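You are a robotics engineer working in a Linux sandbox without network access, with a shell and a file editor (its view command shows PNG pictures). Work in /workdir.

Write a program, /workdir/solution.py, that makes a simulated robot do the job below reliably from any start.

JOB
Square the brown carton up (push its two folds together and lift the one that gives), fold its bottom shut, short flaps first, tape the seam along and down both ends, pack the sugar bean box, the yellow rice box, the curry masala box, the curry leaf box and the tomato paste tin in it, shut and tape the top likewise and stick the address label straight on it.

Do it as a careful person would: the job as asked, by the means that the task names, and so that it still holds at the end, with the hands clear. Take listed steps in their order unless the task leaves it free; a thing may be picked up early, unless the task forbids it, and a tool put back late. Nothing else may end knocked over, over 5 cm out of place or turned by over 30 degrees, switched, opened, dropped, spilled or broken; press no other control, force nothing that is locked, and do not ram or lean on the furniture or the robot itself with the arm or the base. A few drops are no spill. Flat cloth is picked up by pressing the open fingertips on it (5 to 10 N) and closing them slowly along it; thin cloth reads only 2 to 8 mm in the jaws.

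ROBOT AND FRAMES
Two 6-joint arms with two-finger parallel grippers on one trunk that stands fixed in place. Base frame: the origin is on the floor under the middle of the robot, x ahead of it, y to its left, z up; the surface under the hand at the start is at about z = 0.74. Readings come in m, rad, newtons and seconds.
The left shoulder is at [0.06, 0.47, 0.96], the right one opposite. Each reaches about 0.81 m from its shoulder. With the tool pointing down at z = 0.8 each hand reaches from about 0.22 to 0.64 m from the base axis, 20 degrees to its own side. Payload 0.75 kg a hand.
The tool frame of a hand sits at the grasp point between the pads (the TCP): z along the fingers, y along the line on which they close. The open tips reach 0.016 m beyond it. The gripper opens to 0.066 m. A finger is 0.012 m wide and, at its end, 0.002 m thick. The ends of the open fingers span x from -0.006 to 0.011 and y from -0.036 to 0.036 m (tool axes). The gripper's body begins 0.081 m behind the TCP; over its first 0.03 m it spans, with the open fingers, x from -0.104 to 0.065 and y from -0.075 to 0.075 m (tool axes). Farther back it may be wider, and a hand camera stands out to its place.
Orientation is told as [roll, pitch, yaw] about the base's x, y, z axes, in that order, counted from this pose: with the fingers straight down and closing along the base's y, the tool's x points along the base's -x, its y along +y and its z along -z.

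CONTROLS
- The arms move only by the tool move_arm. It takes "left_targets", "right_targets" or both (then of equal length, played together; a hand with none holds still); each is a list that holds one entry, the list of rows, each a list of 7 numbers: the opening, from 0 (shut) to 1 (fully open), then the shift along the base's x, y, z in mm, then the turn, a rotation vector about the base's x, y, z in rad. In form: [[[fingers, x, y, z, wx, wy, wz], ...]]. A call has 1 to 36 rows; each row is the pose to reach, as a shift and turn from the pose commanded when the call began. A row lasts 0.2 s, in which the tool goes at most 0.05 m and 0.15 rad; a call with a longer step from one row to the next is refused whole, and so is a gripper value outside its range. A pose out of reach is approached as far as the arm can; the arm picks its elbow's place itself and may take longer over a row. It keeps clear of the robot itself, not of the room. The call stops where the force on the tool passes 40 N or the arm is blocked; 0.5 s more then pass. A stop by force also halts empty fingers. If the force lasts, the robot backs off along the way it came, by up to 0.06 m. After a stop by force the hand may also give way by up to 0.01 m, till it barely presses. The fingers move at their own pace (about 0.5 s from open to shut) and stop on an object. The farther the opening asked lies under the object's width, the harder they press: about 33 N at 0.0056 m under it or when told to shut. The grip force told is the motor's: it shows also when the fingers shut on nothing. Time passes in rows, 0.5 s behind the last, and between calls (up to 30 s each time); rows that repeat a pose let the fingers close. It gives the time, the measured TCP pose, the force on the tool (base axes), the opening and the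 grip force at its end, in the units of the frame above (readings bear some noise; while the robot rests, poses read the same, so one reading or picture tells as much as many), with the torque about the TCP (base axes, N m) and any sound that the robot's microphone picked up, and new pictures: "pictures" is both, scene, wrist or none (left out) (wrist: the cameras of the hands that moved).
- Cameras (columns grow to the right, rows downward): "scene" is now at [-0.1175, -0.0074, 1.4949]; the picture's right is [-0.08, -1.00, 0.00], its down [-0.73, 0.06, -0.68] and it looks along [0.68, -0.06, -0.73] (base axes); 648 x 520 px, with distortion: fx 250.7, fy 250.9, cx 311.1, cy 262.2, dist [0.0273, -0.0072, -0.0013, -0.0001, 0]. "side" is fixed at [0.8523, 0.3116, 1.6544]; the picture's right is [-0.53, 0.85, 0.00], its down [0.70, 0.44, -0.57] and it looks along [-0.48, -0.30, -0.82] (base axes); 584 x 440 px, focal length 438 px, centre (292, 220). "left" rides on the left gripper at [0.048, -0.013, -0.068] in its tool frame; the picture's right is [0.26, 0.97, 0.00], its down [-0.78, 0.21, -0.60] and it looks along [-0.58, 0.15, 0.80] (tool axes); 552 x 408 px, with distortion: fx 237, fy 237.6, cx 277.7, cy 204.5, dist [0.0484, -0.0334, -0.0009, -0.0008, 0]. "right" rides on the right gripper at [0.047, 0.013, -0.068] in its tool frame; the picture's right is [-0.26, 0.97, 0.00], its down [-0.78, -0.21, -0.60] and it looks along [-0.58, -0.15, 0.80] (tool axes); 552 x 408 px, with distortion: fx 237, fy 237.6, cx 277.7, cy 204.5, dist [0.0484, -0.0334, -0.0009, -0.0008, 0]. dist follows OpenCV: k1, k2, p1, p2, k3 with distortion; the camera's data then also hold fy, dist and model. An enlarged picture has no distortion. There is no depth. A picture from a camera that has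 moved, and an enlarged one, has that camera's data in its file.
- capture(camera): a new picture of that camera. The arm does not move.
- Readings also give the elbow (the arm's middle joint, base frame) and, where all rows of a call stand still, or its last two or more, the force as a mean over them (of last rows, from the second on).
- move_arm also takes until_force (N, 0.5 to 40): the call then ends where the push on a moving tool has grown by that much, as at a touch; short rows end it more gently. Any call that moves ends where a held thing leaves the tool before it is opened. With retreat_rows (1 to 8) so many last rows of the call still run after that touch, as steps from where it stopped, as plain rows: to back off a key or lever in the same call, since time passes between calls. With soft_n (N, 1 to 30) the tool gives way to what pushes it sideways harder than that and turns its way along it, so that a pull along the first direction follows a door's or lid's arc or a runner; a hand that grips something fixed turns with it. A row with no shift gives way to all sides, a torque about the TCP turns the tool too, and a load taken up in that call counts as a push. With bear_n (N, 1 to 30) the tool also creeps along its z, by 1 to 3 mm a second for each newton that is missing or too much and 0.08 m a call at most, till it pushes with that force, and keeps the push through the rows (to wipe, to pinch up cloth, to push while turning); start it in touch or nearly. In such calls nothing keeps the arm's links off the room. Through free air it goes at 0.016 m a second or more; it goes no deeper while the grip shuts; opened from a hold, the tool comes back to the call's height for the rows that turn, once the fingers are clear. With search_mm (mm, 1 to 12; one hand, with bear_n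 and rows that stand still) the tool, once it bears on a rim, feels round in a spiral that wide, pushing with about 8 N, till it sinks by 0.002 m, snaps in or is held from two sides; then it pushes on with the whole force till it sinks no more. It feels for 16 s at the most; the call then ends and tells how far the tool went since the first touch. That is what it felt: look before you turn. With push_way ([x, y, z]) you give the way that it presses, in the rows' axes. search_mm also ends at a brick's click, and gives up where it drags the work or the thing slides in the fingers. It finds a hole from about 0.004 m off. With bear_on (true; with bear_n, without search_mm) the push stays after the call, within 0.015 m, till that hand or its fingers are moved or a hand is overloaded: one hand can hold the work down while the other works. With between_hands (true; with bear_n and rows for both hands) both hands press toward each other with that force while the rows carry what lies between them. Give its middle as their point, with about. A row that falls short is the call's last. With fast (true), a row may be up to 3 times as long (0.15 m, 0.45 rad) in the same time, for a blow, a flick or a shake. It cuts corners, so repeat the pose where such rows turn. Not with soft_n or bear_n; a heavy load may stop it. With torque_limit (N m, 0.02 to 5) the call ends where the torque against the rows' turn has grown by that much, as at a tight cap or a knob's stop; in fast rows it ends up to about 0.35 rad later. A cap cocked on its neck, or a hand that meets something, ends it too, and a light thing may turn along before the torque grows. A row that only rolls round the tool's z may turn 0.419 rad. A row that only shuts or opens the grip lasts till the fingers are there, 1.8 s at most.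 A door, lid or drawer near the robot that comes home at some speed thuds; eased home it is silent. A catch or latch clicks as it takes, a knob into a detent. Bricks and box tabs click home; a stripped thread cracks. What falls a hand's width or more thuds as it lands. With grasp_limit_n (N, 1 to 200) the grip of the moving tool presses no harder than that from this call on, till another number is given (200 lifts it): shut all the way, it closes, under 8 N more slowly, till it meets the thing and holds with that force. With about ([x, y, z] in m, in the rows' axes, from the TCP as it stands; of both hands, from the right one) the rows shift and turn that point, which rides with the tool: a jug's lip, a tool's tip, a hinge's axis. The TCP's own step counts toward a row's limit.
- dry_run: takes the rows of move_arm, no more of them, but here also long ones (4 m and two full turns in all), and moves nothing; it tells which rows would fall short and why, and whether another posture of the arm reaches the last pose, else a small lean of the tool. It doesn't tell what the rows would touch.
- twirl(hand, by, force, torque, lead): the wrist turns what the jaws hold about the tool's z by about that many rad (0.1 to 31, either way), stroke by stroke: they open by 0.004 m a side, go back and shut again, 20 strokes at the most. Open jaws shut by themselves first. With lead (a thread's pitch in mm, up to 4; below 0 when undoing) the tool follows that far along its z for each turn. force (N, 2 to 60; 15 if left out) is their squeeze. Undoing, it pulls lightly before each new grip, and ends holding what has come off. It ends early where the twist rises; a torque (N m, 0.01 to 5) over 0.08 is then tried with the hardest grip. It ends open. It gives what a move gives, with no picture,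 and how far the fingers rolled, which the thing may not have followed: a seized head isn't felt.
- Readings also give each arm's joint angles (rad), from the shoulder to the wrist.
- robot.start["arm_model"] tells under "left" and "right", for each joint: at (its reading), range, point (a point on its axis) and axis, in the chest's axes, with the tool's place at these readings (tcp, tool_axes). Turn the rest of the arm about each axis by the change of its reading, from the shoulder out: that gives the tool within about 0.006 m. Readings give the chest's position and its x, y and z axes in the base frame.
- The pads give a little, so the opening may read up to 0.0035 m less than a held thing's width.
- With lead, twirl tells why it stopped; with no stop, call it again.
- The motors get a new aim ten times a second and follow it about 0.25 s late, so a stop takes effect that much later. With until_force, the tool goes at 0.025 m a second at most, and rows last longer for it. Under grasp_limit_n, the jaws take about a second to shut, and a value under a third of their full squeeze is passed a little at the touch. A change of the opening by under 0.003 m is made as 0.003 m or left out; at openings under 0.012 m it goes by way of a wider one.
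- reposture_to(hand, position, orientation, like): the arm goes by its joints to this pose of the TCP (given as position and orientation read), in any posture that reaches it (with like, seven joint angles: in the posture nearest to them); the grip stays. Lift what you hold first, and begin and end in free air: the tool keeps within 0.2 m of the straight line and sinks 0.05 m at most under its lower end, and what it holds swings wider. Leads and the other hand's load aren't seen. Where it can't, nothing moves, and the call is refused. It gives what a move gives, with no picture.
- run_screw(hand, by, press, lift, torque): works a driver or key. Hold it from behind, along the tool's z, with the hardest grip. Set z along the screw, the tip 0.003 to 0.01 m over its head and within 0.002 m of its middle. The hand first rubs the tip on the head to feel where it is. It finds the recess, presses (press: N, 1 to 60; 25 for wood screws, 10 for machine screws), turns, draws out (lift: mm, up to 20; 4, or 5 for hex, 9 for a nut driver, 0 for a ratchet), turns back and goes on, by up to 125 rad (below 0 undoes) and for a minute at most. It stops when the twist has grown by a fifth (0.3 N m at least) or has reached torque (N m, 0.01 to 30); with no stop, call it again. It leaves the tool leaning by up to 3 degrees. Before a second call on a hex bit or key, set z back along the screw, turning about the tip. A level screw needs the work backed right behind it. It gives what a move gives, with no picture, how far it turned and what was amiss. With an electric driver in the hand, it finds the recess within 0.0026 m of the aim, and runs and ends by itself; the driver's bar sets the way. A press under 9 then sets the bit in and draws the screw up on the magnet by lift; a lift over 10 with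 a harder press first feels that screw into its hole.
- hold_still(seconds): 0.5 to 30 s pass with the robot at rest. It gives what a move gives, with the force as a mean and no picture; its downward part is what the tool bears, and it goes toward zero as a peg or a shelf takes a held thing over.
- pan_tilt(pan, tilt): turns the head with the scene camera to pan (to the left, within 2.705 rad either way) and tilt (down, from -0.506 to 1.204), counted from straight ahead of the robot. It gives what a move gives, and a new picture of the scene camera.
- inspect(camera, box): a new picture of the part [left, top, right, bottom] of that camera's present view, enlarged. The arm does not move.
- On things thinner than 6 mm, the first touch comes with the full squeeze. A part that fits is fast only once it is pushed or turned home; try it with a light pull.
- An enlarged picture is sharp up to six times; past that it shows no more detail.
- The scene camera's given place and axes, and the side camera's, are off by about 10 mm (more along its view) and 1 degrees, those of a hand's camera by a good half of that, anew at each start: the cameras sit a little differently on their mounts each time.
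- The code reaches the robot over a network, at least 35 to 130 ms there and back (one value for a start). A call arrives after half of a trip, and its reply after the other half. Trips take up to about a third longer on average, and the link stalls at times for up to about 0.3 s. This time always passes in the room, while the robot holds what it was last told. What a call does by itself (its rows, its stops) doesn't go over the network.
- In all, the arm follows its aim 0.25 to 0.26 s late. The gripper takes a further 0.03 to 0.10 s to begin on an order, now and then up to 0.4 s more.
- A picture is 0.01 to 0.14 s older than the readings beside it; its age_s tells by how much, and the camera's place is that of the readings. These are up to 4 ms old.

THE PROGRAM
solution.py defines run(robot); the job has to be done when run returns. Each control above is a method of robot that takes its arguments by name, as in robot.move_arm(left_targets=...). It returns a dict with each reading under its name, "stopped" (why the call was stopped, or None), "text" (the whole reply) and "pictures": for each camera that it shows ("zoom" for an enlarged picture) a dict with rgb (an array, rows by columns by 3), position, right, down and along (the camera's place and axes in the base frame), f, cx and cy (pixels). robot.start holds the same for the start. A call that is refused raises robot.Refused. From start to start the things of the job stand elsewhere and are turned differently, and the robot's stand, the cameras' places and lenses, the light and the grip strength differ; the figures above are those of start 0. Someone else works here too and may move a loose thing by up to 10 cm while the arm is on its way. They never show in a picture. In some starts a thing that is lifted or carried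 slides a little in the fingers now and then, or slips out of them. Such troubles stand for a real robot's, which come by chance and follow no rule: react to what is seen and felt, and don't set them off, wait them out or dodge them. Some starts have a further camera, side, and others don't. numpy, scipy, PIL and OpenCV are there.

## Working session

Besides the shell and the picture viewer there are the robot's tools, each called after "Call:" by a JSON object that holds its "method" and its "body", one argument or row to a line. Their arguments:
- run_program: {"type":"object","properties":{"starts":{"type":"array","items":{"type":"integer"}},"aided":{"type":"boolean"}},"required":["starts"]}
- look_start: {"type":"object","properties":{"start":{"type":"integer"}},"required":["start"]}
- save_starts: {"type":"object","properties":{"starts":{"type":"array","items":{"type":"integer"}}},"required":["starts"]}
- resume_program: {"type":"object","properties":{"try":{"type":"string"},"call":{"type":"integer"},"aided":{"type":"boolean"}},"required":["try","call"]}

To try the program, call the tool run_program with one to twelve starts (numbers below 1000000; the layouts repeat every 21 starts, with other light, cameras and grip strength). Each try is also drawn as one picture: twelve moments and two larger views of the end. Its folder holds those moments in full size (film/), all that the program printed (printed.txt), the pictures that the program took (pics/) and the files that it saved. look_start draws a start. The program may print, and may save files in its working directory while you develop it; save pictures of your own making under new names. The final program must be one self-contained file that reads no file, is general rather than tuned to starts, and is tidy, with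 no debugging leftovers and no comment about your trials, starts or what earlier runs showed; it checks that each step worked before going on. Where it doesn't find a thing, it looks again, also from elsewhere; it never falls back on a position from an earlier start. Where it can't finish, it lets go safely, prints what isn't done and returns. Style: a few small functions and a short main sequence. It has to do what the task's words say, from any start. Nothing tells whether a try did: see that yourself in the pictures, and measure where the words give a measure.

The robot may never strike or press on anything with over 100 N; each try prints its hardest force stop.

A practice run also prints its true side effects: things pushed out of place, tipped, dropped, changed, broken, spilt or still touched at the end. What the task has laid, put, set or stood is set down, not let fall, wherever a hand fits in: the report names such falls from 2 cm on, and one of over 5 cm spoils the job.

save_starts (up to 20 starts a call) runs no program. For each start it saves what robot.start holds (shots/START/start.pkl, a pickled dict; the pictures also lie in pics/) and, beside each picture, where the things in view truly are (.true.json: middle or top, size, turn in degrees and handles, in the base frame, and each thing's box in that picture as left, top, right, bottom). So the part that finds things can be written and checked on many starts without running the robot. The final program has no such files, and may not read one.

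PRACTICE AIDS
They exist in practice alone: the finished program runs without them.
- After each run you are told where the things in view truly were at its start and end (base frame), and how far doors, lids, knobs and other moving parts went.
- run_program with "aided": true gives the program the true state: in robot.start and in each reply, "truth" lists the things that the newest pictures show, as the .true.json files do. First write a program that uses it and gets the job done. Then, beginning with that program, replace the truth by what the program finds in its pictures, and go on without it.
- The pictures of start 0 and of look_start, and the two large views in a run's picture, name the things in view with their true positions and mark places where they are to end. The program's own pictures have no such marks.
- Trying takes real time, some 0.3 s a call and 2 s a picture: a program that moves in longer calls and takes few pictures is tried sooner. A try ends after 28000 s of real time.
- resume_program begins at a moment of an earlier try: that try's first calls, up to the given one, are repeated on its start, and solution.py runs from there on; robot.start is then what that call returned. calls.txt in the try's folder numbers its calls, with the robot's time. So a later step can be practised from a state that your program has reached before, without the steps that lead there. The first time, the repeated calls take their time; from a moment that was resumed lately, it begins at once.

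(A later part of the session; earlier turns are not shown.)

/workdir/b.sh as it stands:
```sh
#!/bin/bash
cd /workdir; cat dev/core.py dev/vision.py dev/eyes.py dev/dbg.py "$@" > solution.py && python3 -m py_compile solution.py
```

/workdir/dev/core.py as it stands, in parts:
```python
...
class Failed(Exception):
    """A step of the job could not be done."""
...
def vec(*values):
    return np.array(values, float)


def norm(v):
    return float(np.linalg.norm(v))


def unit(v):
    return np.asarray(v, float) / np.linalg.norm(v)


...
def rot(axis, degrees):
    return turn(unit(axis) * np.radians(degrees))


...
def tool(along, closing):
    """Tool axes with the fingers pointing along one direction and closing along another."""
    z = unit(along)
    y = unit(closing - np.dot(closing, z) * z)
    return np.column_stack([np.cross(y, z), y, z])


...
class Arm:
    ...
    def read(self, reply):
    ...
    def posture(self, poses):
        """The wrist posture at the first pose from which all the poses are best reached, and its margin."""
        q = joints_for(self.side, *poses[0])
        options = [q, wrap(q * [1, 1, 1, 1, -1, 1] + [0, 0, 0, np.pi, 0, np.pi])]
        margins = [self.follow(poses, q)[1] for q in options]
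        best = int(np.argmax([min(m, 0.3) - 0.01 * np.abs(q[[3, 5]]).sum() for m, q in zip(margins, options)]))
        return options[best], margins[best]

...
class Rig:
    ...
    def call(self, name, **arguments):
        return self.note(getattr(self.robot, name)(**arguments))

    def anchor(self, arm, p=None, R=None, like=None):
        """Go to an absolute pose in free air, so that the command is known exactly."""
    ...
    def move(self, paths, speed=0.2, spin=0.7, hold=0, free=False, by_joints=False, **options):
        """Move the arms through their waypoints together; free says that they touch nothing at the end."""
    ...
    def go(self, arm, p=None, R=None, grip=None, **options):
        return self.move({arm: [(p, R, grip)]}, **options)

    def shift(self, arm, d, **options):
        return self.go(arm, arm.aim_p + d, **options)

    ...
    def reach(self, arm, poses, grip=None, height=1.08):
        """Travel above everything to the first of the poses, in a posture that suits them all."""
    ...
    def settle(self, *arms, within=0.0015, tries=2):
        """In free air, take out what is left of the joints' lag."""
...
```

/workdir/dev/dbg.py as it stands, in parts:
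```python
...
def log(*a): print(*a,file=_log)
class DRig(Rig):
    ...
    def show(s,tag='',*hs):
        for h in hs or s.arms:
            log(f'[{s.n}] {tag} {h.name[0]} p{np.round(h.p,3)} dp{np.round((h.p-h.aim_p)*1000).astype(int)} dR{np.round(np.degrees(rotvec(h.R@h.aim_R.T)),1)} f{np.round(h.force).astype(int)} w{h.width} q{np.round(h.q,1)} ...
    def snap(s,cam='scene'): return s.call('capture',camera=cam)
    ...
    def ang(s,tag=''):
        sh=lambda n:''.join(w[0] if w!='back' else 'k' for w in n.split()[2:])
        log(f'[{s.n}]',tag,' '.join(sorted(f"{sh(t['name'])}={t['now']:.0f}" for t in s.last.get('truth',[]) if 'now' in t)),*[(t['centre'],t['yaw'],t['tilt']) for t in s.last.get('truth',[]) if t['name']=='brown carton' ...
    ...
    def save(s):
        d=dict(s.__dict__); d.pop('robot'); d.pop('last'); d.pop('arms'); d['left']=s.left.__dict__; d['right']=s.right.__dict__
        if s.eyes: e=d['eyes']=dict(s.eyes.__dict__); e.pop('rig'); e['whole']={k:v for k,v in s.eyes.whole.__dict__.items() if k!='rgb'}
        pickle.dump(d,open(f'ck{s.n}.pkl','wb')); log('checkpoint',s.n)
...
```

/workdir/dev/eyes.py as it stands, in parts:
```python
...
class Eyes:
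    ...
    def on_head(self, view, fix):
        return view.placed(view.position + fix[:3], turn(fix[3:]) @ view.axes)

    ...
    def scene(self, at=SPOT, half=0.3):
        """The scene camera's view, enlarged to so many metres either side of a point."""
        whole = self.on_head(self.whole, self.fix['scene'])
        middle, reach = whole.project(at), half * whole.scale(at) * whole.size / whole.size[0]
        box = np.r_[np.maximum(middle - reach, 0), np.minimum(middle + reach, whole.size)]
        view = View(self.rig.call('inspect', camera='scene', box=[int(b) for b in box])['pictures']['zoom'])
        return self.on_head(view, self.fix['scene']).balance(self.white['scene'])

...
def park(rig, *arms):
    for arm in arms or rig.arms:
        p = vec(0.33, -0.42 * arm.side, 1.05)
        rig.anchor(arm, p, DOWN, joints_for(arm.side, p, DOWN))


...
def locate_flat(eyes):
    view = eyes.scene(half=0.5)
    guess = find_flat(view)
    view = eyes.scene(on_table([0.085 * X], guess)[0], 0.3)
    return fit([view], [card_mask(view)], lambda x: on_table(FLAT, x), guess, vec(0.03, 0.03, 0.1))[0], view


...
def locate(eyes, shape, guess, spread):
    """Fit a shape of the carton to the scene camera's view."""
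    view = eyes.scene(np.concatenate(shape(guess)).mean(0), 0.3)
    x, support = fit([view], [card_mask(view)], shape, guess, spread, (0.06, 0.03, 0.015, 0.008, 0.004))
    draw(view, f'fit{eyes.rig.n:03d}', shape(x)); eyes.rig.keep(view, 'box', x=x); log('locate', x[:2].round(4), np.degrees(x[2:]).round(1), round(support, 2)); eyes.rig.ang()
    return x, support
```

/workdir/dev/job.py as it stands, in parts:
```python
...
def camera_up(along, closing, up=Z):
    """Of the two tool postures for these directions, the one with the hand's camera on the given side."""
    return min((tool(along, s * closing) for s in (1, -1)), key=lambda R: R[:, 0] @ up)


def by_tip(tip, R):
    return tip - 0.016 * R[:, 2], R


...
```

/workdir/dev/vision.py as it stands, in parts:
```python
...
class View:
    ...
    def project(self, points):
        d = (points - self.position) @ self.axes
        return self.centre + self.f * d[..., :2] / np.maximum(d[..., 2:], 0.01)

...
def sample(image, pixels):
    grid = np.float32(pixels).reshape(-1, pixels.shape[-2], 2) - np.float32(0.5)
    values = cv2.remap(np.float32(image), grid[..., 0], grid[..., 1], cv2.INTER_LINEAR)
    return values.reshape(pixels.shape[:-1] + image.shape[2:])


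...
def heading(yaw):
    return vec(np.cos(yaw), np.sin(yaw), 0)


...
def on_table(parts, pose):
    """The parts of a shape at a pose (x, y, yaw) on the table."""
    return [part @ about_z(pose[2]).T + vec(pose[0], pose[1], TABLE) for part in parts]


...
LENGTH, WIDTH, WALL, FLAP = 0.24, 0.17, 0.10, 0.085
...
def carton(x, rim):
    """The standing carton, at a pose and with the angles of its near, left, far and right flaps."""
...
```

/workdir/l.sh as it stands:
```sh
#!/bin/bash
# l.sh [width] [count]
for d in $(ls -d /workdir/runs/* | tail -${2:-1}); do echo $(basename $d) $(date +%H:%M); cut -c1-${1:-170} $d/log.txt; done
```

Call:
{"method": "run_program", "body": {
  "starts": [0,15],
  "aided": true
}}

```text
start 0: the program ran to its end; ended at 189 s after 153 calls; force stops 1, the hardest at 40 N; side effects: none; picture: runs/048_start0/film.png
truly, at the start (base frame, m): brown carton middle [0.35, -0.03, 0.742], turned -81.0 degrees; sugar bean box middle [0.329, 0.158, 0.761], turned 20.0 degrees; brown carton inside top [0.306, -0.037, 0.828], turned -81.0 degrees; yellow rice box middle [0.282, 0.334, 0.761], turned -127.0 degrees; curry masala box middle [0.521, 0.071, 0.755], turned 15.0 degrees; curry leaf box middle [0.45, 0.199, 0.754], turned -3.0 degrees; tomato paste tin middle [0.252, -0.398, 0.759], turned -117.0 degrees; address label middle [0.581, 0.265, 0.815], turned -123.0 degrees; brown carton left wall middle [0.344, 0.005, 0.749], turned to 2.0 degrees (shut 90.0, open 0.0); brown carton front bottom flap middle [0.257, -0.045, 0.742], turned to 0.0 degrees (shut 90.0, open 0.0); brown carton left bottom flap middle [0.255, -0.01, 0.749], turned to 0.0 degrees (shut 90.0, open 0.0); brown carton back wall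 middle [0.378, -0.197, 0.752], turned to 178.0 degrees (shut 90.0, open 0.0); brown carton left top flap middle [0.433, 0.02, 0.749], turned to 0.0 degrees (shut 90.0, open 0.0); brown carton front top flap middle [0.442, -0.014, 0.742], turned to 0.0 degrees (shut 90.0, open 0.0); brown carton back bottom flap middle [0.285, -0.213, 0.752], turned to 0.0 degrees (shut 90.0, open 0.0); brown carton back top flap middle [0.47, -0.182, 0.752], turned to 0.0 degrees (shut 90.0, open 0.0)
truly, at the end (base frame, m): brown carton middle [0.355, 0.011, 0.742], turned -76.0 degrees; sugar bean box middle [0.32, 0.232, 0.761], turned 5.0 degrees; brown carton inside top [0.311, 0.001, 0.828], turned -76.0 degrees; yellow rice box middle [0.282, 0.334, 0.761], turned -127.0 degrees; curry masala box middle [0.525, 0.072, 0.755], turned 12.0 degrees; curry leaf box middle [0.45, 0.199, 0.754], turned -3.0 degrees; tomato paste tin middle [0.252, -0.398, 0.759], turned -117.0 degrees; address label middle [0.581, 0.265, 0.815], turned -123.0 degrees; red tape gun middle [0.451, -0.394, 0.769], turned 18.0 degrees; brown carton right bottom flap middle [0.317, -0.209, 0.745], turned to 0.1 degrees (shut 90.0, open 0.0); brown carton back bottom flap middle [0.305, -0.176, 0.752], turned to -0.2 degrees (shut 90.0, open 0.0); brown carton right wall middle [0.404, -0.188, 0.745], turned to 2.0 degrees (shut 90.0, open 0.0); brown carton back wall middle [0.396, -0.153, 0.752], turned to 178.0 degrees (shut 90.0, open 0.0); label feeder middle [0.603, 0.251, 0.777], turned -123.0 degrees; brown carton back top flap middle [0.487, -0.131, 0.752], turned to 0.1 degrees (shut 90.0, open 0.0)
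truly, parts that move: brown carton left wall turns from 90 (shut) to 0 (open) degrees: 2 at the start, 2 to 2 on the way, 2 at the end; brown carton front bottom flap turns from 90 (shut) to 0 (open) degrees: 0 at the start, 0 to 0.7 on the way, 0.1 at the end; brown carton left bottom flap turns from 90 (shut) to 0 (open) degrees: 0 at the start, -0.9 to 0.2 on the way, 0.2 at the end; brown carton back wall turns from 90 (shut) to 0 (open) degrees: 178 at the start, 178 to 178 on the way, 178 at the end; brown carton left top flap turns from 90 (shut) to 0 (open) degrees: 0 at the start, 0 to 0.5 on the way, 0.3 at the end; brown carton front top flap turns from 90 (shut) to 0 (open) degrees: 0 at the start, -0.2 to 0.1 on the way, 0 at the end; brown carton back bottom flap turns from 90 (shut) to 0 (open) degrees: 0 at the start, -0.4 to 0.4 on the way, -0.2 at the end; brown carton back top flap turns from 90 (shut) to 0 (open) degrees: 0 at the start, -1.1 to 0.4 on the way, 0.1 at the end

start 15: the program ran to its end; ended at 116 s after 87 calls; force stops 0; side effects: none; picture: runs/048_start15/film.png
truly, at the start (base frame, m): brown carton middle [0.5, -0.039, 0.742], turned -83.0 degrees; sugar bean box middle [0.371, 0.172, 0.761], turned 0.0 degrees; brown carton inside top [0.455, -0.044, 0.828], turned -83.0 degrees; yellow rice box middle [0.377, 0.255, 0.761], turned 5.0 degrees; curry masala box middle [0.526, 0.137, 0.755], turned 1.0 degrees; curry leaf box middle [0.51, 0.327, 0.754], turned 44.0 degrees; tomato paste tin middle [0.352, -0.362, 0.759], turned -66.0 degrees; address label middle [0.7, 0.152, 0.815], turned -80.0 degrees; brown carton left bottom flap middle [0.406, -0.015, 0.749], turned to 0.0 degrees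 (shut 90.0, open 0.0); brown carton front bottom flap middle [0.406, -0.05, 0.742], turned to 0.0 degrees (shut 90.0, open 0.0); brown carton back bottom flap middle [0.427, -0.219, 0.752], turned to 0.0 degrees (shut 90.0, open 0.0); brown carton left wall middle [0.495, -0.004, 0.749], turned to 2.0 degrees (shut 90.0, open 0.0); brown carton back wall middle [0.52, -0.208, 0.752], turned to 178.0 degrees (shut 90.0, open 0.0); brown carton left top flap middle [0.585, 0.007, 0.749], turned to 0.0 degrees (shut 90.0, open 0.0); brown carton front top flap middle [0.593, -0.028, 0.742], turned to 0.0 degrees (shut 90.0, open 0.0); brown carton back top flap middle [0.613, -0.196, 0.752], turned to 0.0 degrees (shut 90.0, open 0.0)
truly, at the end (base frame, m): brown carton middle [0.513, -0.1, 0.742], turned -83.0 degrees; sugar bean box middle [0.371, 0.172, 0.761], turned 0.0 degrees; brown carton inside top [0.468, -0.106, 0.828], turned -83.0 degrees; yellow rice box middle [0.377, 0.255, 0.761], turned 5.0 degrees; curry masala box middle [0.527, 0.142, 0.755], turned -2.0 degrees; curry leaf box middle [0.51, 0.327, 0.754], turned 44.0 degrees; tomato paste tin middle [0.352, -0.362, 0.759], turned -66.0 degrees; address label middle [0.7, 0.152, 0.815], turned -80.0 degrees; brown carton right bottom flap middle [0.438, -0.228, 0.828], turned to -0.0 degrees (shut 90.0, open 0.0); brown carton back bottom flap middle [0.418, -0.103, 0.915], turned to 0.2 degrees (shut 90.0, open 0.0); brown carton right wall middle [0.527, -0.217, 0.829], turned to 93.2 degrees (shut 90.0, open 0.0); red tape gun middle [0.583, -0.408, 0.769], turned 11.0 degrees; brown carton back wall middle [0.511, -0.091, 0.915], turned to 86.8 degrees (shut 90.0, open 0.0); brown carton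 right top flap middle [0.616, -0.206, 0.828], turned to -0.0 degrees (shut 90.0, open 0.0); brown carton front bottom flap middle [0.419, -0.112, 0.742], turned to 0.2 degrees (shut 90.0, open 0.0)
truly, parts that move: brown carton left bottom flap turns from 90 (shut) to 0 (open) degrees: 0 at the start, 0 to 0 on the way, 0 at the end; brown carton front bottom flap turns from 90 (shut) to 0 (open) degrees: 0 at the start, 0 to 0.2 on the way, 0.2 at the end; brown carton back bottom flap turns from 90 (shut) to 0 (open) degrees: 0 at the start, 0 to 0.2 on the way, 0.2 at the end; brown carton left wall turns from 90 (shut) to 0 (open) degrees: 2 at the start, 2 to 135 on the way, 135 at the end; brown carton back wall turns from 90 (shut) to 0 (open) degrees: 178 at the start, 45 to 178 on the way, 86.8 at the end; brown carton left top flap turns from 90 (shut) to 0 (open) degrees: 0 at the start, 0 to 0 on the way, 0 at the end; brown carton front top flap turns from 90 (shut) to 0 (open) degrees: 0 at the start, 0 to 0 on the way, 0 at the end; brown carton back top flap turns from 90 (shut) to 0 (open) degrees: 0 at the start, 0 to 0.2 on the way, 0.2 at the end
```

```bash
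cd /workdir && ./l.sh 150 2
```

```text
048_start0 02:05
calibration 0.77 24 [ 0.3555 -0.0259 -1.4012]
checkpoint 56
[67] down l p[0.335 0.102 0.76 ] dp[ 3 -6 10] dR[-1.3 -0.7  0.5] f[-1  0 14] w0.0 q[0.9 0.6 1.9 0.3 0.5 0.8]
[67] down r p[ 0.405 -0.326  0.755] dp[-2  1  6] dR[0.2 0.2 0.6] f[-17  -8  28] w0.0 q[ 0.2  0.5  2.   0.6  0.7 -0.4]
[74] push l p[0.332 0.098 0.758] dp[ -5  14 -12] dR[2.1 1.2 0. ] f[-3 11 -5] w0.0 q[0.9 0.6 1.8 0.2 0.6 0.9]
[74] push r p[ 0.407 -0.315  0.764] dp[  4 -11  -1] dR[-0.6 -0.6 -0.6] f[ -3 -11   0] w0.0 q[ 0.2  0.5  2.   0.6  0.7 -0.4]
[75] 30 l p[0.332 0.101 0.756] dp[-1 10 -6] dR[1.4 0.5 0.2] f[-1  9 -2] w0.0 q[0.9 0.6 1.8 0.2 0.5 0.9]
[75] 30 r p[ 0.407 -0.303  0.844] dp[  5 -16  -1] dR[-1.  -0.7 -1.1] f[  0 -15  -2] w0.0 q[ 0.3  0.3  2.   0.4  0.9 -0.2]
locate [ 0.3691 -0.0301] [-75.7  13.8] 0.2
[76]  fbf=0 ftf=0 kbf=0 kw=178 lbf=0 ltf=0 lw=2 ([0.351, -0.022, 0.767], -80.0, 12)
[88] down l p[0.335 0.107 0.761] dp[ 3 -8 12] dR[-1.5 -1.1  0.4] f[ 0 -1 14] w0.0 q[0.9 0.6 1.9 0.3 0.5 0.8]
[88] down r p[ 0.405 -0.32   0.755] dp[0 1 6] dR[0.2 0.  0.1] f[-13  -8  24] w0.0 q[ 0.2  0.5  2.   0.6  0.7 -0.4]
[98] push l p[0.339 0.07  0.763] dp[-1  3 -2] dR[0.4 0.2 0.1] f[-3  6  3] w0.0 q[0.9 0.6 1.7 0.2 0.6 0.9]
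[98] push r p[ 0.399 -0.275  0.764] dp[ 2 -3 -2] dR[-0.2 -0.1 -0.3] f[-4 -5  2] w0.0 q[ 0.4  0.5  2.   0.6  0.6 -0.3]
[99] 30 l p[0.343 0.063 0.779] dp[ 3  1 11] dR[-0.4 -0.4 -0. ] f[-5 11 10] w0.0 q[0.9 0.6 1.7 0.2 0.6 0.9]
[99] 30 r p[ 0.4   -0.261  0.84 ] dp[  5 -15  -4] dR[-0.9 -0.1 -0.4] f[  2 -14  -6] w0.0 q[ 0.4  0.3  2.   0.4  0.8 -0.1]
locate [0.3692 0.0145] [-80.5  15.5] 0.25
[100]  fbf=1 ftf=0 ktf=-0 kw=178 lbf=-1 ltf=0 lw=2 ([0.345, 0.02, 0.764], -81.0, 11)
[112] down l p[0.329 0.151 0.755] dp[ 3 -8  6] dR[-1.  -1.  -0.1] f[ 1 -2  2] w0.0 q[0.8 0.5 2.  0.4 0.4 0.6]
[112] down r p[ 0.399 -0.276  0.755] dp[0 1 6] dR[ 0.4 -0.2  0.7] f[-13 -10  25] w0.0 q[ 0.3  0.5  2.   0.6  0.6 -0.3]
[119] push l p[0.326 0.148 0.757] dp[-4 12 -5] dR[ 1.8  1.2 -0.4] f[-10  22  14] w0.0 q[0.8 0.5 2.  0.3 0.5 0.7]
[119] push r p[ 0.398 -0.266  0.76 ] dp[  3 -12  -4] dR[-1.   0.  -0.5] f[  1 -15  -5] w0.0 q[ 0.4  0.5  2.   0.6  0.6 -0.2]
[120] 30 l p[0.326 0.15  0.756] dp[-1 10 -5] dR[1.2 0.7 0. ] f[ 0  9 -2] w0.0 q[0.8 0.5 2.  0.3 0.5 0.7]
[120] 30 r p[ 0.401 -0.255  0.839] dp[  7 -17  -1] dR[-1.  -0.7 -0.6] f[  1 -17  -2] w0.0 q[ 0.4  0.3  2.   0.4  0.8 -0. ]
locate [0.3582 0.0226] [-77.3  16.9] 0.18
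[121]  fbf=0 ftf=0 kbf=0 ktf=0 kw=178 lbf=-0 ltf=0 lw=2 ([0.346, 0.026, 0.765], -80.0, 11)
[133] down l p[0.324 0.165 0.754] dp[-3 -1  4] dR[ 0.1  0.2 -0.4] f[-6  9 16] w0.0 q[0.8 0.5 2.1 0.4 0.4 0.6]
[133] down r p[ 0.394 -0.27   0.755] dp[-3  1  6] dR[0.2 0.2 0.6] f[-19 -12  29] w0.0 q[ 0.4  0.5  2.   0.6  0.6 -0.3]
[140] push l p[0.328 0.154 0.754] dp[-3 12 -4] dR[ 1.7  1.1 -0.1] f[-10  22  10] w0.0 q[0.8 0.5 2.  0.3 0.5 0.7]
[140] push r p[ 0.399 -0.26   0.76 ] dp[  6 -13  -4] dR[-0.8 -0.5 -0.4] f[ -5 -17   6] w0.0 q[ 0.4  0.5  2.   0.6  0.6 -0.2]
[141] 30 l p[0.33  0.155 0.754] dp[ 1  8 -4] dR[1.3 0.7 0.4] f[ 0 10 -2] w0.0 q[0.8 0.5 2.  0.3 0.5 0.7]
[141] 30 r p[ 0.404 -0.251  0.839] dp[ 10 -19  -1] dR[-1.1 -0.4 -0.7] f[  1 -18  -1] w0.0 q[ 0.4  0.3  1.9  0.4  0.8 -0. ]
locate [0.359  0.0272] [-77.1  17.9] 0.17
[142]  fbf=1 ftf=0 kbf=-0 ktf=-1 kw=178 lbf=-0 ltf=0 lw=2 ([0.347, 0.03, 0.765], -80.0, 11)
[143]  STOP stopped in row 11 (right hand): the force on the tool passed its limit at 40 N (the readings are from after the stop); the command
[143] 87 l p[0.329 0.142 0.754] dp[0 0 0] dR[0. 0. 0.] f[-2  3  1] w0.0 q[ 0.7  0.5  2.1  1.   0.3 -0. ]
[143] 87 r p[ 0.427 -0.245  0.916] dp[0 0 0] dR[0. 0. 0.] f[3 2 2] w0.0 q[0.4 0.2 1.8 0.3 1.  0.2]
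[144]  fbf=0 ftf=0 kbf=0 kw=178 lbf=0 ltf=0 lw=2 ([0.355, 0.011, 0.744], -76.0, 1)
[147] 135 r p[ 0.358 -0.031  0.865] dp[-3 -3 -6] dR[-0.4  0.5 -0.3] f[-4 -6  1] w0.0 q[0.9 0.6 1.5 0.2 0.9 0.7]
[148]  fbf=0 ftf=0 kbf=-0 ktf=0 kw=178 lbf=0 ltf=0 lw=2 ([0.355, 0.011, 0.742], -76.0, 0)
locate [ 0.3609 -0.0181] [-89.1  90.2] 0.19
[153]  kbf=-0 ktf=0 kw=178 ([0.355, 0.011, 0.742], -76.0, 0)
checkpoint 153
048_start15 02:05
calibration 0.76 24 [ 0.4936 -0.0343 -1.4445]
checkpoint 56
[67] down l p[0.475 0.095 0.755] dp[-2 -6  6] dR[-0.3 -0.3 -0.4] f[-6  3  7] w0.0 q[0.7 0.9 1.3 0.3 0.8 0.6]
[67] down r p[ 0.533 -0.338  0.752] dp[ 1 -1  3] dR[0.  0.4 0.1] f[-17  -3  12] w0.0 q[ 0.1  0.8  1.5  0.4  0.9 -0.3]
[74] push l p[0.485 0.089 0.755] dp[ 6 11 -5] dR[1.3 0.4 0.2] f[-11  17   4] w0.0 q[0.7 0.9 1.2 0.2 0.9 0.7]
[74] push r p[ 0.535 -0.329  0.759] dp[  6 -15  -1] dR[-0.8 -0.3 -0.9] f[ -2 -12  -1] w0.0 q[ 0.2  0.8  1.5  0.4  0.9 -0.2]
[75] 30 l p[0.491 0.093 0.756] dp[ 5 11 -4] dR[1.2 0.2 0.3] f[-4 11 -4] w0.0 q[0.7 0.9 1.2 0.2 0.9 0.7]
[75] 30 r p[ 0.538 -0.317  0.843] dp[  7 -16   3] dR[-0.9 -0.9 -1. ] f[  0 -10  -2] w0.0 q[ 0.2  0.6  1.4  0.4  1.1 -0.1]
locate [ 0.4866 -0.0321] [-75.6  20.2] 0.18
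[76]  fbf=0 ftf=0 kw=178 lbf=0 ltf=0 lw=2 rbf=-0 ([0.509, -0.035, 0.766], -84.0, 11)
[77] 87 l p[0.493 0.049 0.783] dp[ 2  8 -7] dR[0.9 0.4 0.1] f[ 8  0 -4] w0.0 q[0.6 0.9 1.3 0.9 0.7 0.1]
[77] 87 r p[ 0.525 -0.221  0.925] dp[ 4 -3 10] dR[ 0.4 -1.2 -0.4] f[-6 -6  8] w0.0 q[0.4 0.6 1.2 0.4 1.2 0.1]
[78]  kbf=0 ktf=0 kw=88 lbf=0 ltf=0 lw=92 rbf=-0 rw=92 ([0.511, -0.085, 0.758], -84.0, 8)
[81] 135 r p[ 0.51  -0.096  0.877] dp[4 0 7] dR[ 0.6 -0.7 -0.1] f[-8 -7  6] w0.0 q[0.6 0.8 1.  0.3 1.2 0.4]
[82]  fbf=0 ftf=0 kbf=0 ktf=0 kw=45 rbf=-0 rtf=-0 rw=135 ([0.512, -0.095, 0.742], -83.0, 0)
locate [ 0.5102 -0.0933] [-82.5  93. ] 0.59
[87]  fbf=0 kbf=0 kw=87 rbf=-0 rtf=-0 rw=93 ([0.513, -0.1, 0.742], -83.0, 0)
checkpoint 87
```

```bash
cd /workdir && cat > dev/f3.py <<'E'
def run(robot):
    g=DRig(robot,'048_start15/ck56'); eyes=g.eyes; L,R=g.arms
    cam=eyes.on_head(eyes.whole,eyes.fix['scene']); p=vec(.3,-.05,1.12); d=unit(p-cam.position); z=unit(np.cross(d,Z)); z*=np.sign(z[1]); up=np.cross(d,z)
    g.go(R,grip=0); ims=[]
    for closing,grip in ((d,0),(up,0),(up,.5)):
        Rt=min((tool(z,s*closing) for s in(1,-1)),key=lambda r:-R.posture([(p,r)])[1]); g.anchor(R,p,Rt,R.posture([(p,Rt)])[0]); g.go(R,grip=grip,hold=2)
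        v=eyes.scene(R.p-.04*R.R[:,2],.09); k=0 if closing is d else 1
        a,b=np.meshgrid(np.arange(-.125,.03,.0004),np.arange(-.11,.085,.0004))
        im=np.clip(sample(v.rgb,v.project(R.p+a[...,None]*R.R[:,2]+b[...,None]*R.R[:,k]))*1.8,0,255).astype(np.uint8)[...,::-1].copy()
        for x in np.arange(-.12,.03,.02):
            for y in np.arange(-.1,.09,.02): cv2.circle(im,(int(round((x+.125)/.0004)),int(round((y+.11)/.0004))),2,(0,0,255) if abs(x)+abs(y)<1e-6 else (0,255,0),-1)
        ims.append(im)
    cv2.imwrite('side.png',np.hstack(ims))
E
./b.sh dev/job.py dev/f3.py
```

```text
(no output)
```

Call:
{"method": "resume_program", "body": {
  "try": "048_start15",
  "call": 56
}}

```text
start 15: the program ran to its end; ended at 75 s after 10 calls; force stops 0; side effects: none; picture: runs/049_start15/film.png
truly, at the start (base frame, m): brown carton middle [0.5, -0.039, 0.742], turned -83.0 degrees; sugar bean box middle [0.371, 0.172, 0.761], turned 0.0 degrees; brown carton inside top [0.455, -0.044, 0.828], turned -83.0 degrees; yellow rice box middle [0.377, 0.255, 0.761], turned 5.0 degrees; curry masala box middle [0.526, 0.137, 0.755], turned 1.0 degrees; curry leaf box middle [0.51, 0.327, 0.754], turned 44.0 degrees; tomato paste tin middle [0.352, -0.362, 0.759], turned -66.0 degrees; address label middle [0.7, 0.152, 0.815], turned -80.0 degrees; brown carton left bottom flap middle [0.406, -0.015, 0.749], turned to 0.0 degrees (shut 90.0, open 0.0); brown carton front bottom flap middle [0.406, -0.05, 0.742], turned to 0.0 degrees (shut 90.0, open 0.0); brown carton back bottom flap middle [0.427, -0.219, 0.752], turned to 0.0 degrees (shut 90.0, open 0.0); brown carton left wall middle [0.495, -0.004, 0.749], turned to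 2.0 degrees (shut 90.0, open 0.0); brown carton back wall middle [0.52, -0.208, 0.752], turned to 178.0 degrees (shut 90.0, open 0.0); brown carton left top flap middle [0.585, 0.007, 0.749], turned to 0.0 degrees (shut 90.0, open 0.0); brown carton front top flap middle [0.593, -0.028, 0.742], turned to 0.0 degrees (shut 90.0, open 0.0); brown carton back top flap middle [0.613, -0.196, 0.752], turned to 0.0 degrees (shut 90.0, open 0.0)
truly, at the end (base frame, m): brown carton middle [0.5, -0.039, 0.742], turned -83.0 degrees; sugar bean box middle [0.371, 0.172, 0.761], turned 0.0 degrees; brown carton inside top [0.455, -0.044, 0.828], turned -83.0 degrees; yellow rice box middle [0.377, 0.255, 0.761], turned 5.0 degrees; curry masala box middle [0.526, 0.137, 0.755], turned 1.0 degrees; curry leaf box middle [0.51, 0.327, 0.754], turned 44.0 degrees; tomato paste tin middle [0.352, -0.362, 0.759], turned -66.0 degrees; address label middle [0.7, 0.152, 0.815], turned -80.0 degrees; brown carton left bottom flap middle [0.406, -0.015, 0.749], turned to 0.0 degrees (shut 90.0, open 0.0); brown carton front bottom flap middle [0.406, -0.05, 0.742], turned to 0.0 degrees (shut 90.0, open 0.0); brown carton left wall middle [0.495, -0.004, 0.749], turned to 2.0 degrees (shut 90.0, open 0.0); brown carton back bottom flap middle [0.427, -0.219, 0.752], turned to 0.0 degrees (shut 90.0, open 0.0)
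truly, parts that move: brown carton left bottom flap turns from 90 (shut) to 0 (open) degrees: 0 at the start, 0 to 0 on the way, 0 at the end; brown carton front bottom flap turns from 90 (shut) to 0 (open) degrees: 0 at the start, 0 to 0 on the way, 0 at the end; brown carton back bottom flap turns from 90 (shut) to 0 (open) degrees: 0 at the start, 0 to 0 on the way, 0 at the end; brown carton left wall turns from 90 (shut) to 0 (open) degrees: 2 at the start, 2 to 2 on the way, 2 at the end; brown carton back wall turns from 90 (shut) to 0 (open) degrees: 178 at the start, 178 to 178 on the way, 178 at the end; brown carton left top flap turns from 90 (shut) to 0 (open) degrees: 0 at the start, 0 to 0 on the way, 0 at the end; brown carton front top flap turns from 90 (shut) to 0 (open) degrees: 0 at the start, 0 to 0 on the way, 0 at the end; brown carton back top flap turns from 90 (shut) to 0 (open) degrees: 0 at the start, 0 to 0 on the way, 0 at the end
```

```bash
cd /workdir && cp $(ls -d runs/* | tail -1)/side.png tmp/m.png
```

```text
(no output)
```

View /workdir/tmp/m.png

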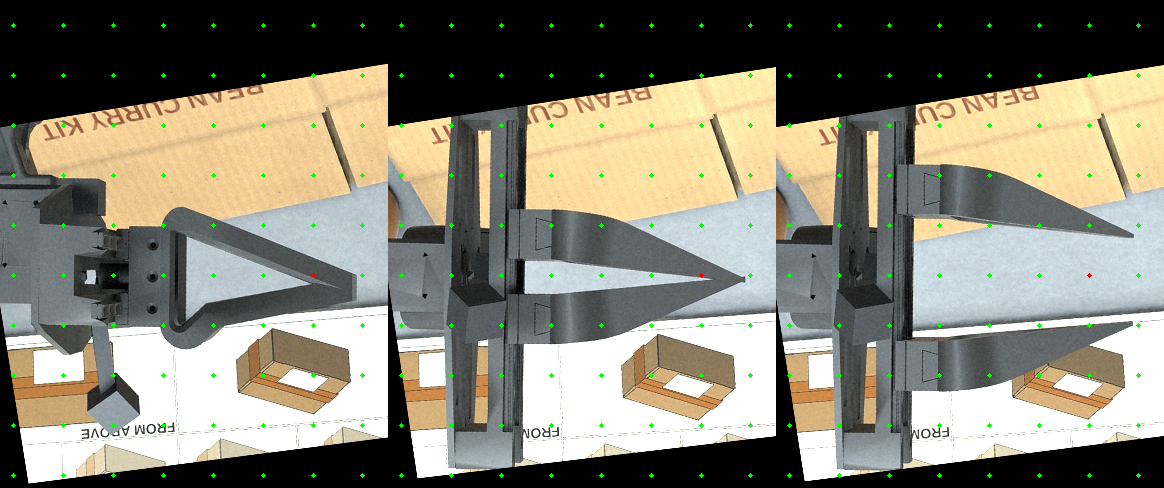

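```bash
cd /workdir
python3 - <<'E'
s=open('dev/job.py').read()
a=s.index("def by_tip")
s=s[:a]+'''def by_tip(tip, R, x=0.005):
    """The tool pose that puts the fingertips at a point; x picks a place across their 12 mm."""
    return tip - R @ vec(x, 0, 0.0165), R


def lag(arm, way):
    """How far the arm is held back in a direction; it presses with about 1.2 N for each millimetre."""
    return (arm.aim_p - arm.p) @ way


def nail(arm, at, u, lean=18):
    """The pose that sets the edge of the shut fingertips against a fold of the lying carton."""
    n = np.cross(Z, u)
    return by_tip(at, camera_up(rot(n, arm.side * lean) @ -Z, n, arm.side * u), 0.011)


def push_folds(rig, eyes, push, higher):
    """Push on both folds of the flat carton, just where its layers meet; gives its pose."""
    for _ in range(4):
        pose = locate_flat(eyes)[0]
        u = heading(pose[2])
        fold = dict(zip(rig.arms, on_table([vec(-0.12, -0.02, 0), vec(0.29, -0.02, 0)], pose)))

        def beside(arm, out, up):
            return nail(arm, fold[arm] + arm.side * out * u + up * Z, u)

        for a in rig.arms:
            rig.reach(a, [beside(a, -0.03, 0.06), beside(a, 0, 0)], 0, height=0.95)
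        if norm((locate_flat(eyes)[0] - pose) * [1, 1, 0.2]) < 0.005:
            break
        park(rig)
    rig.move({rig.left: [beside(rig.left, *at) for at in ((-0.03, 0.017), (0.024, 0.015), (0.009, 0.012))],
              rig.right: [beside(rig.right, 0.009, up) for up in (0.06, 0.03, 0.012)]}, speed=0.06)
    rig.move({a: [beside(a, 0.009, -0.005)] for a in rig.arms}, speed=0.03)
    rig.show('down')
    level = {rig.left: rig.left.p[2] + 0.0035 + higher[0], rig.right: rig.right.p[2] + 0.0094 + higher[1]}
    rig.move({a: [(vec(*a.aim_p[:2], level[a] + 0.002),), (vec(*a.aim_p[:2], level[a]),)] for a in rig.arms}, speed=0.03)
    rig.settle(*rig.arms, within=0.0007)
    for _ in range(12):
        held = np.mean([lag(a, -a.side * u) for a in rig.arms])
        log(round(held, 4), [round(a.p[2] - level[a], 4) for a in rig.arms])
        if held > push - 0.001:
            break
        step = min(push - held + 0.001, 0.004 if held < 0.005 else 0.008)
        rig.move({a: [(a.aim_p - a.side * u * step + (level[a] - a.p[2]) * Z,)] for a in rig.arms}, speed=0.03)
    rig.show('push')
    return pose


def square_up(rig, eyes):
    """Push the folds together, lift the right one and bend the walls past square, so that they spring back to it."""
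    left, right = rig.arms
    for push, higher in ((0.016, (0, 0)), (0.021, (-0.001, 0.001)), (0.021, (0.001, -0.001)), (0.024, (-0.0015, -0.0015))):
        pose = push_folds(rig, eyes, push, higher)
        u = heading(pose[2])
        start = {a: a.p + a.R @ vec(0.011, 0, 0.0165) for a in rig.arms}

        def slope(degrees):
            return u * np.cos(np.radians(degrees)) + Z * np.sin(np.radians(degrees))

        def pushing(d):
            slide = np.interp(d, (25, 85), (0, 0.05)) * u
            stop = np.interp(d, (30, 85), (0, 0.02)) * slope(d) + np.interp(d, (2, 15, 40), (push, push, 0.003)) * u
            press = np.interp(d, (2, 15, 40, 70, 85, 135), (push, push, 0.005, 0.006, 0.009, 0.008))
            corner = WIDTH * (slope(d) - slope(2)) - press * slope(np.interp(d, (0, 60, 85, 135), (0, 30, 75, 120)))
            return {left: nail(left, start[left] + slide + stop + 0.002 * Z, u, np.interp(d, (15, 85), (18, 33))),
                    right: nail(right, start[right] + slide + corner, u)}

        def bend(arms, *angles, speed=0.06):
            return rig.move({a: [pushing(d)[a] for d in angles] for a in arms}, speed=speed, spin=0.4)

        for d in (6, 10, 15): bend(rig.arms, d, speed=0.03); rig.snap(); rig.ang()
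        bend(rig.arms, 22, speed=0.03)
        rig.show('22')
        x, support = locate(eyes, tube, np.r_[pose, np.radians(22)], vec(0.01, 0.02, 0.1, 0.2))
        if x[3] > np.radians(17) and support > 0.35:
            break
        rig.move({a: [(a.aim_p + 0.022 * a.side * u,), (a.aim_p + 0.022 * a.side * u + 0.06 * Z,)] for a in rig.arms}, speed=0.05)
        park(rig)
    else:
        raise Failed('the carton did not open')
    bend(rig.arms, *np.linspace(30, 87, 8))
    rig.show('87'); rig.snap(); rig.ang()
    rig.shift(left, 0.08 * Z - 0.09 * u)
    park(rig, left)
    bend([right], *np.linspace(94, 135, 6))
    rig.show('135', right); rig.snap(); rig.ang()
    rig.call('hold_still', seconds=12)
    bend([right], *np.linspace(128, 100, 4))
    rig.shift(right, 0.06 * Z + 0.03 * u, speed=0.08)
    park(rig, right)
    return locate(eyes, tube, np.r_[pose[:2] + 0.05 * u[:2], pose[2], np.pi / 2], vec(0.03, 0.04, 0.15, 0.3))[0]
'''
open('dev/job.py','w').write(s)
E
cat > dev/f2.py <<'E'
def run(robot):
    g=DRig(robot,'048_start0/ck56'); eyes=g.eyes
    g.k['tube']=square_up(g,eyes); g.save()
E
./b.sh dev/job.py dev/f2.py
```

```text
(no output)
```

Call:
{"method": "resume_program", "body": {
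  "try": "048_start0",
  "call": 56,
  "aided": true
}}

```text
start 0: the program crashed; ended at 216 s after 146 calls; force stops 12, the hardest at 56 N; side effects: none; picture: runs/050_start0/film.png
truly, at the start (base frame, m): brown carton middle [0.35, -0.03, 0.742], turned -81.0 degrees; sugar bean box middle [0.329, 0.158, 0.761], turned 20.0 degrees; brown carton inside top [0.306, -0.037, 0.828], turned -81.0 degrees; yellow rice box middle [0.282, 0.334, 0.761], turned -127.0 degrees; curry masala box middle [0.521, 0.071, 0.755], turned 15.0 degrees; curry leaf box middle [0.45, 0.199, 0.754], turned -3.0 degrees; tomato paste tin middle [0.252, -0.398, 0.759], turned -117.0 degrees; address label middle [0.581, 0.265, 0.815], turned -123.0 degrees; brown carton left wall middle [0.344, 0.005, 0.749], turned to 2.0 degrees (shut 90.0, open 0.0); brown carton front bottom flap middle [0.257, -0.045, 0.742], turned to 0.0 degrees (shut 90.0, open 0.0); brown carton left bottom flap middle [0.255, -0.01, 0.749], turned to 0.0 degrees (shut 90.0, open 0.0); brown carton back wall middle [0.378, -0.197, 0.752], turned to 178.0 degrees (shut 90.0, open 0.0); brown carton left top flap middle [0.433, 0.02, 0.749], turned to 0.0 degrees (shut 90.0, open 0.0); brown carton front top flap middle [0.442, -0.014, 0.742], turned to 0.0 degrees (shut 90.0, open 0.0); brown carton back bottom flap middle [0.285, -0.213, 0.752], turned to 0.0 degrees (shut 90.0, open 0.0); brown carton back top flap middle [0.47, -0.182, 0.752], turned to 0.0 degrees (shut 90.0, open 0.0)
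truly, at the end (base frame, m): brown carton middle [0.395, -0.114, 0.742], turned -76.0 degrees; sugar bean box middle [0.33, 0.169, 0.761], turned 13.0 degrees; brown carton inside top [0.352, -0.125, 0.828], turned -76.0 degrees; yellow rice box middle [0.282, 0.334, 0.761], turned -127.0 degrees; curry masala box middle [0.533, 0.072, 0.755], turned 16.0 degrees; curry leaf box middle [0.45, 0.199, 0.754], turned -3.0 degrees; tomato paste tin middle [0.252, -0.398, 0.759], turned -117.0 degrees; address label middle [0.581, 0.265, 0.815], turned -123.0 degrees; brown carton back bottom flap middle [0.346, -0.302, 0.752], turned to 0.0 degrees (shut 90.0, open 0.0); red tape gun middle [0.491, -0.442, 0.769], turned -3.0 degrees; brown carton back wall middle [0.437, -0.279, 0.752], turned to 178.0 degrees (shut 90.0, open 0.0); brown carton back top flap middle [0.528, -0.255, 0.752], turned to 0.0 degrees (shut 90.0, open 0.0); brown carton front bottom flap middle [0.304, -0.137, 0.742], turned to 0.1 degrees (shut 90.0, open 0.0); label feeder middle [0.603, 0.251, 0.777], turned -123.0 degrees; brown carton left bottom flap middle [0.299, -0.102, 0.749], turned to 0.0 degrees (shut 90.0, open 0.0)
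truly, parts that move: brown carton left wall turns from 90 (shut) to 0 (open) degrees: 2 at the start, 2 to 2 on the way, 2 at the end; brown carton front bottom flap turns from 90 (shut) to 0 (open) degrees: 0 at the start, 0 to 0.1 on the way, 0.1 at the end; brown carton left bottom flap turns from 90 (shut) to 0 (open) degrees: 0 at the start, 0 to 0 on the way, 0 at the end; brown carton back wall turns from 90 (shut) to 0 (open) degrees: 178 at the start, 178 to 178 on the way, 178 at the end; brown carton left top flap turns from 90 (shut) to 0 (open) degrees: 0 at the start, 0 to 0 on the way, 0 at the end; brown carton front top flap turns from 90 (shut) to 0 (open) degrees: 0 at the start, 0 to 0.1 on the way, 0.1 at the end; brown carton back bottom flap turns from 90 (shut) to 0 (open) degrees: 0 at the start, 0 to 0 on the way, 0 at the end; brown carton back top flap turns from 90 (shut) to 0 (open) degrees: 0 at the start, 0 to 0 on the way, 0 at the end
Traceback (most recent call last):
  File "solution.py", line 913, in run
    g.k['tube']=square_up(g,eyes); g.save()
                ~~~~~~~~~^^^^^^^^
  File "solution.py", line 899, in square_up
    raise Failed('the carton did not open')
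<run_path>.Failed: the carton did not open
```

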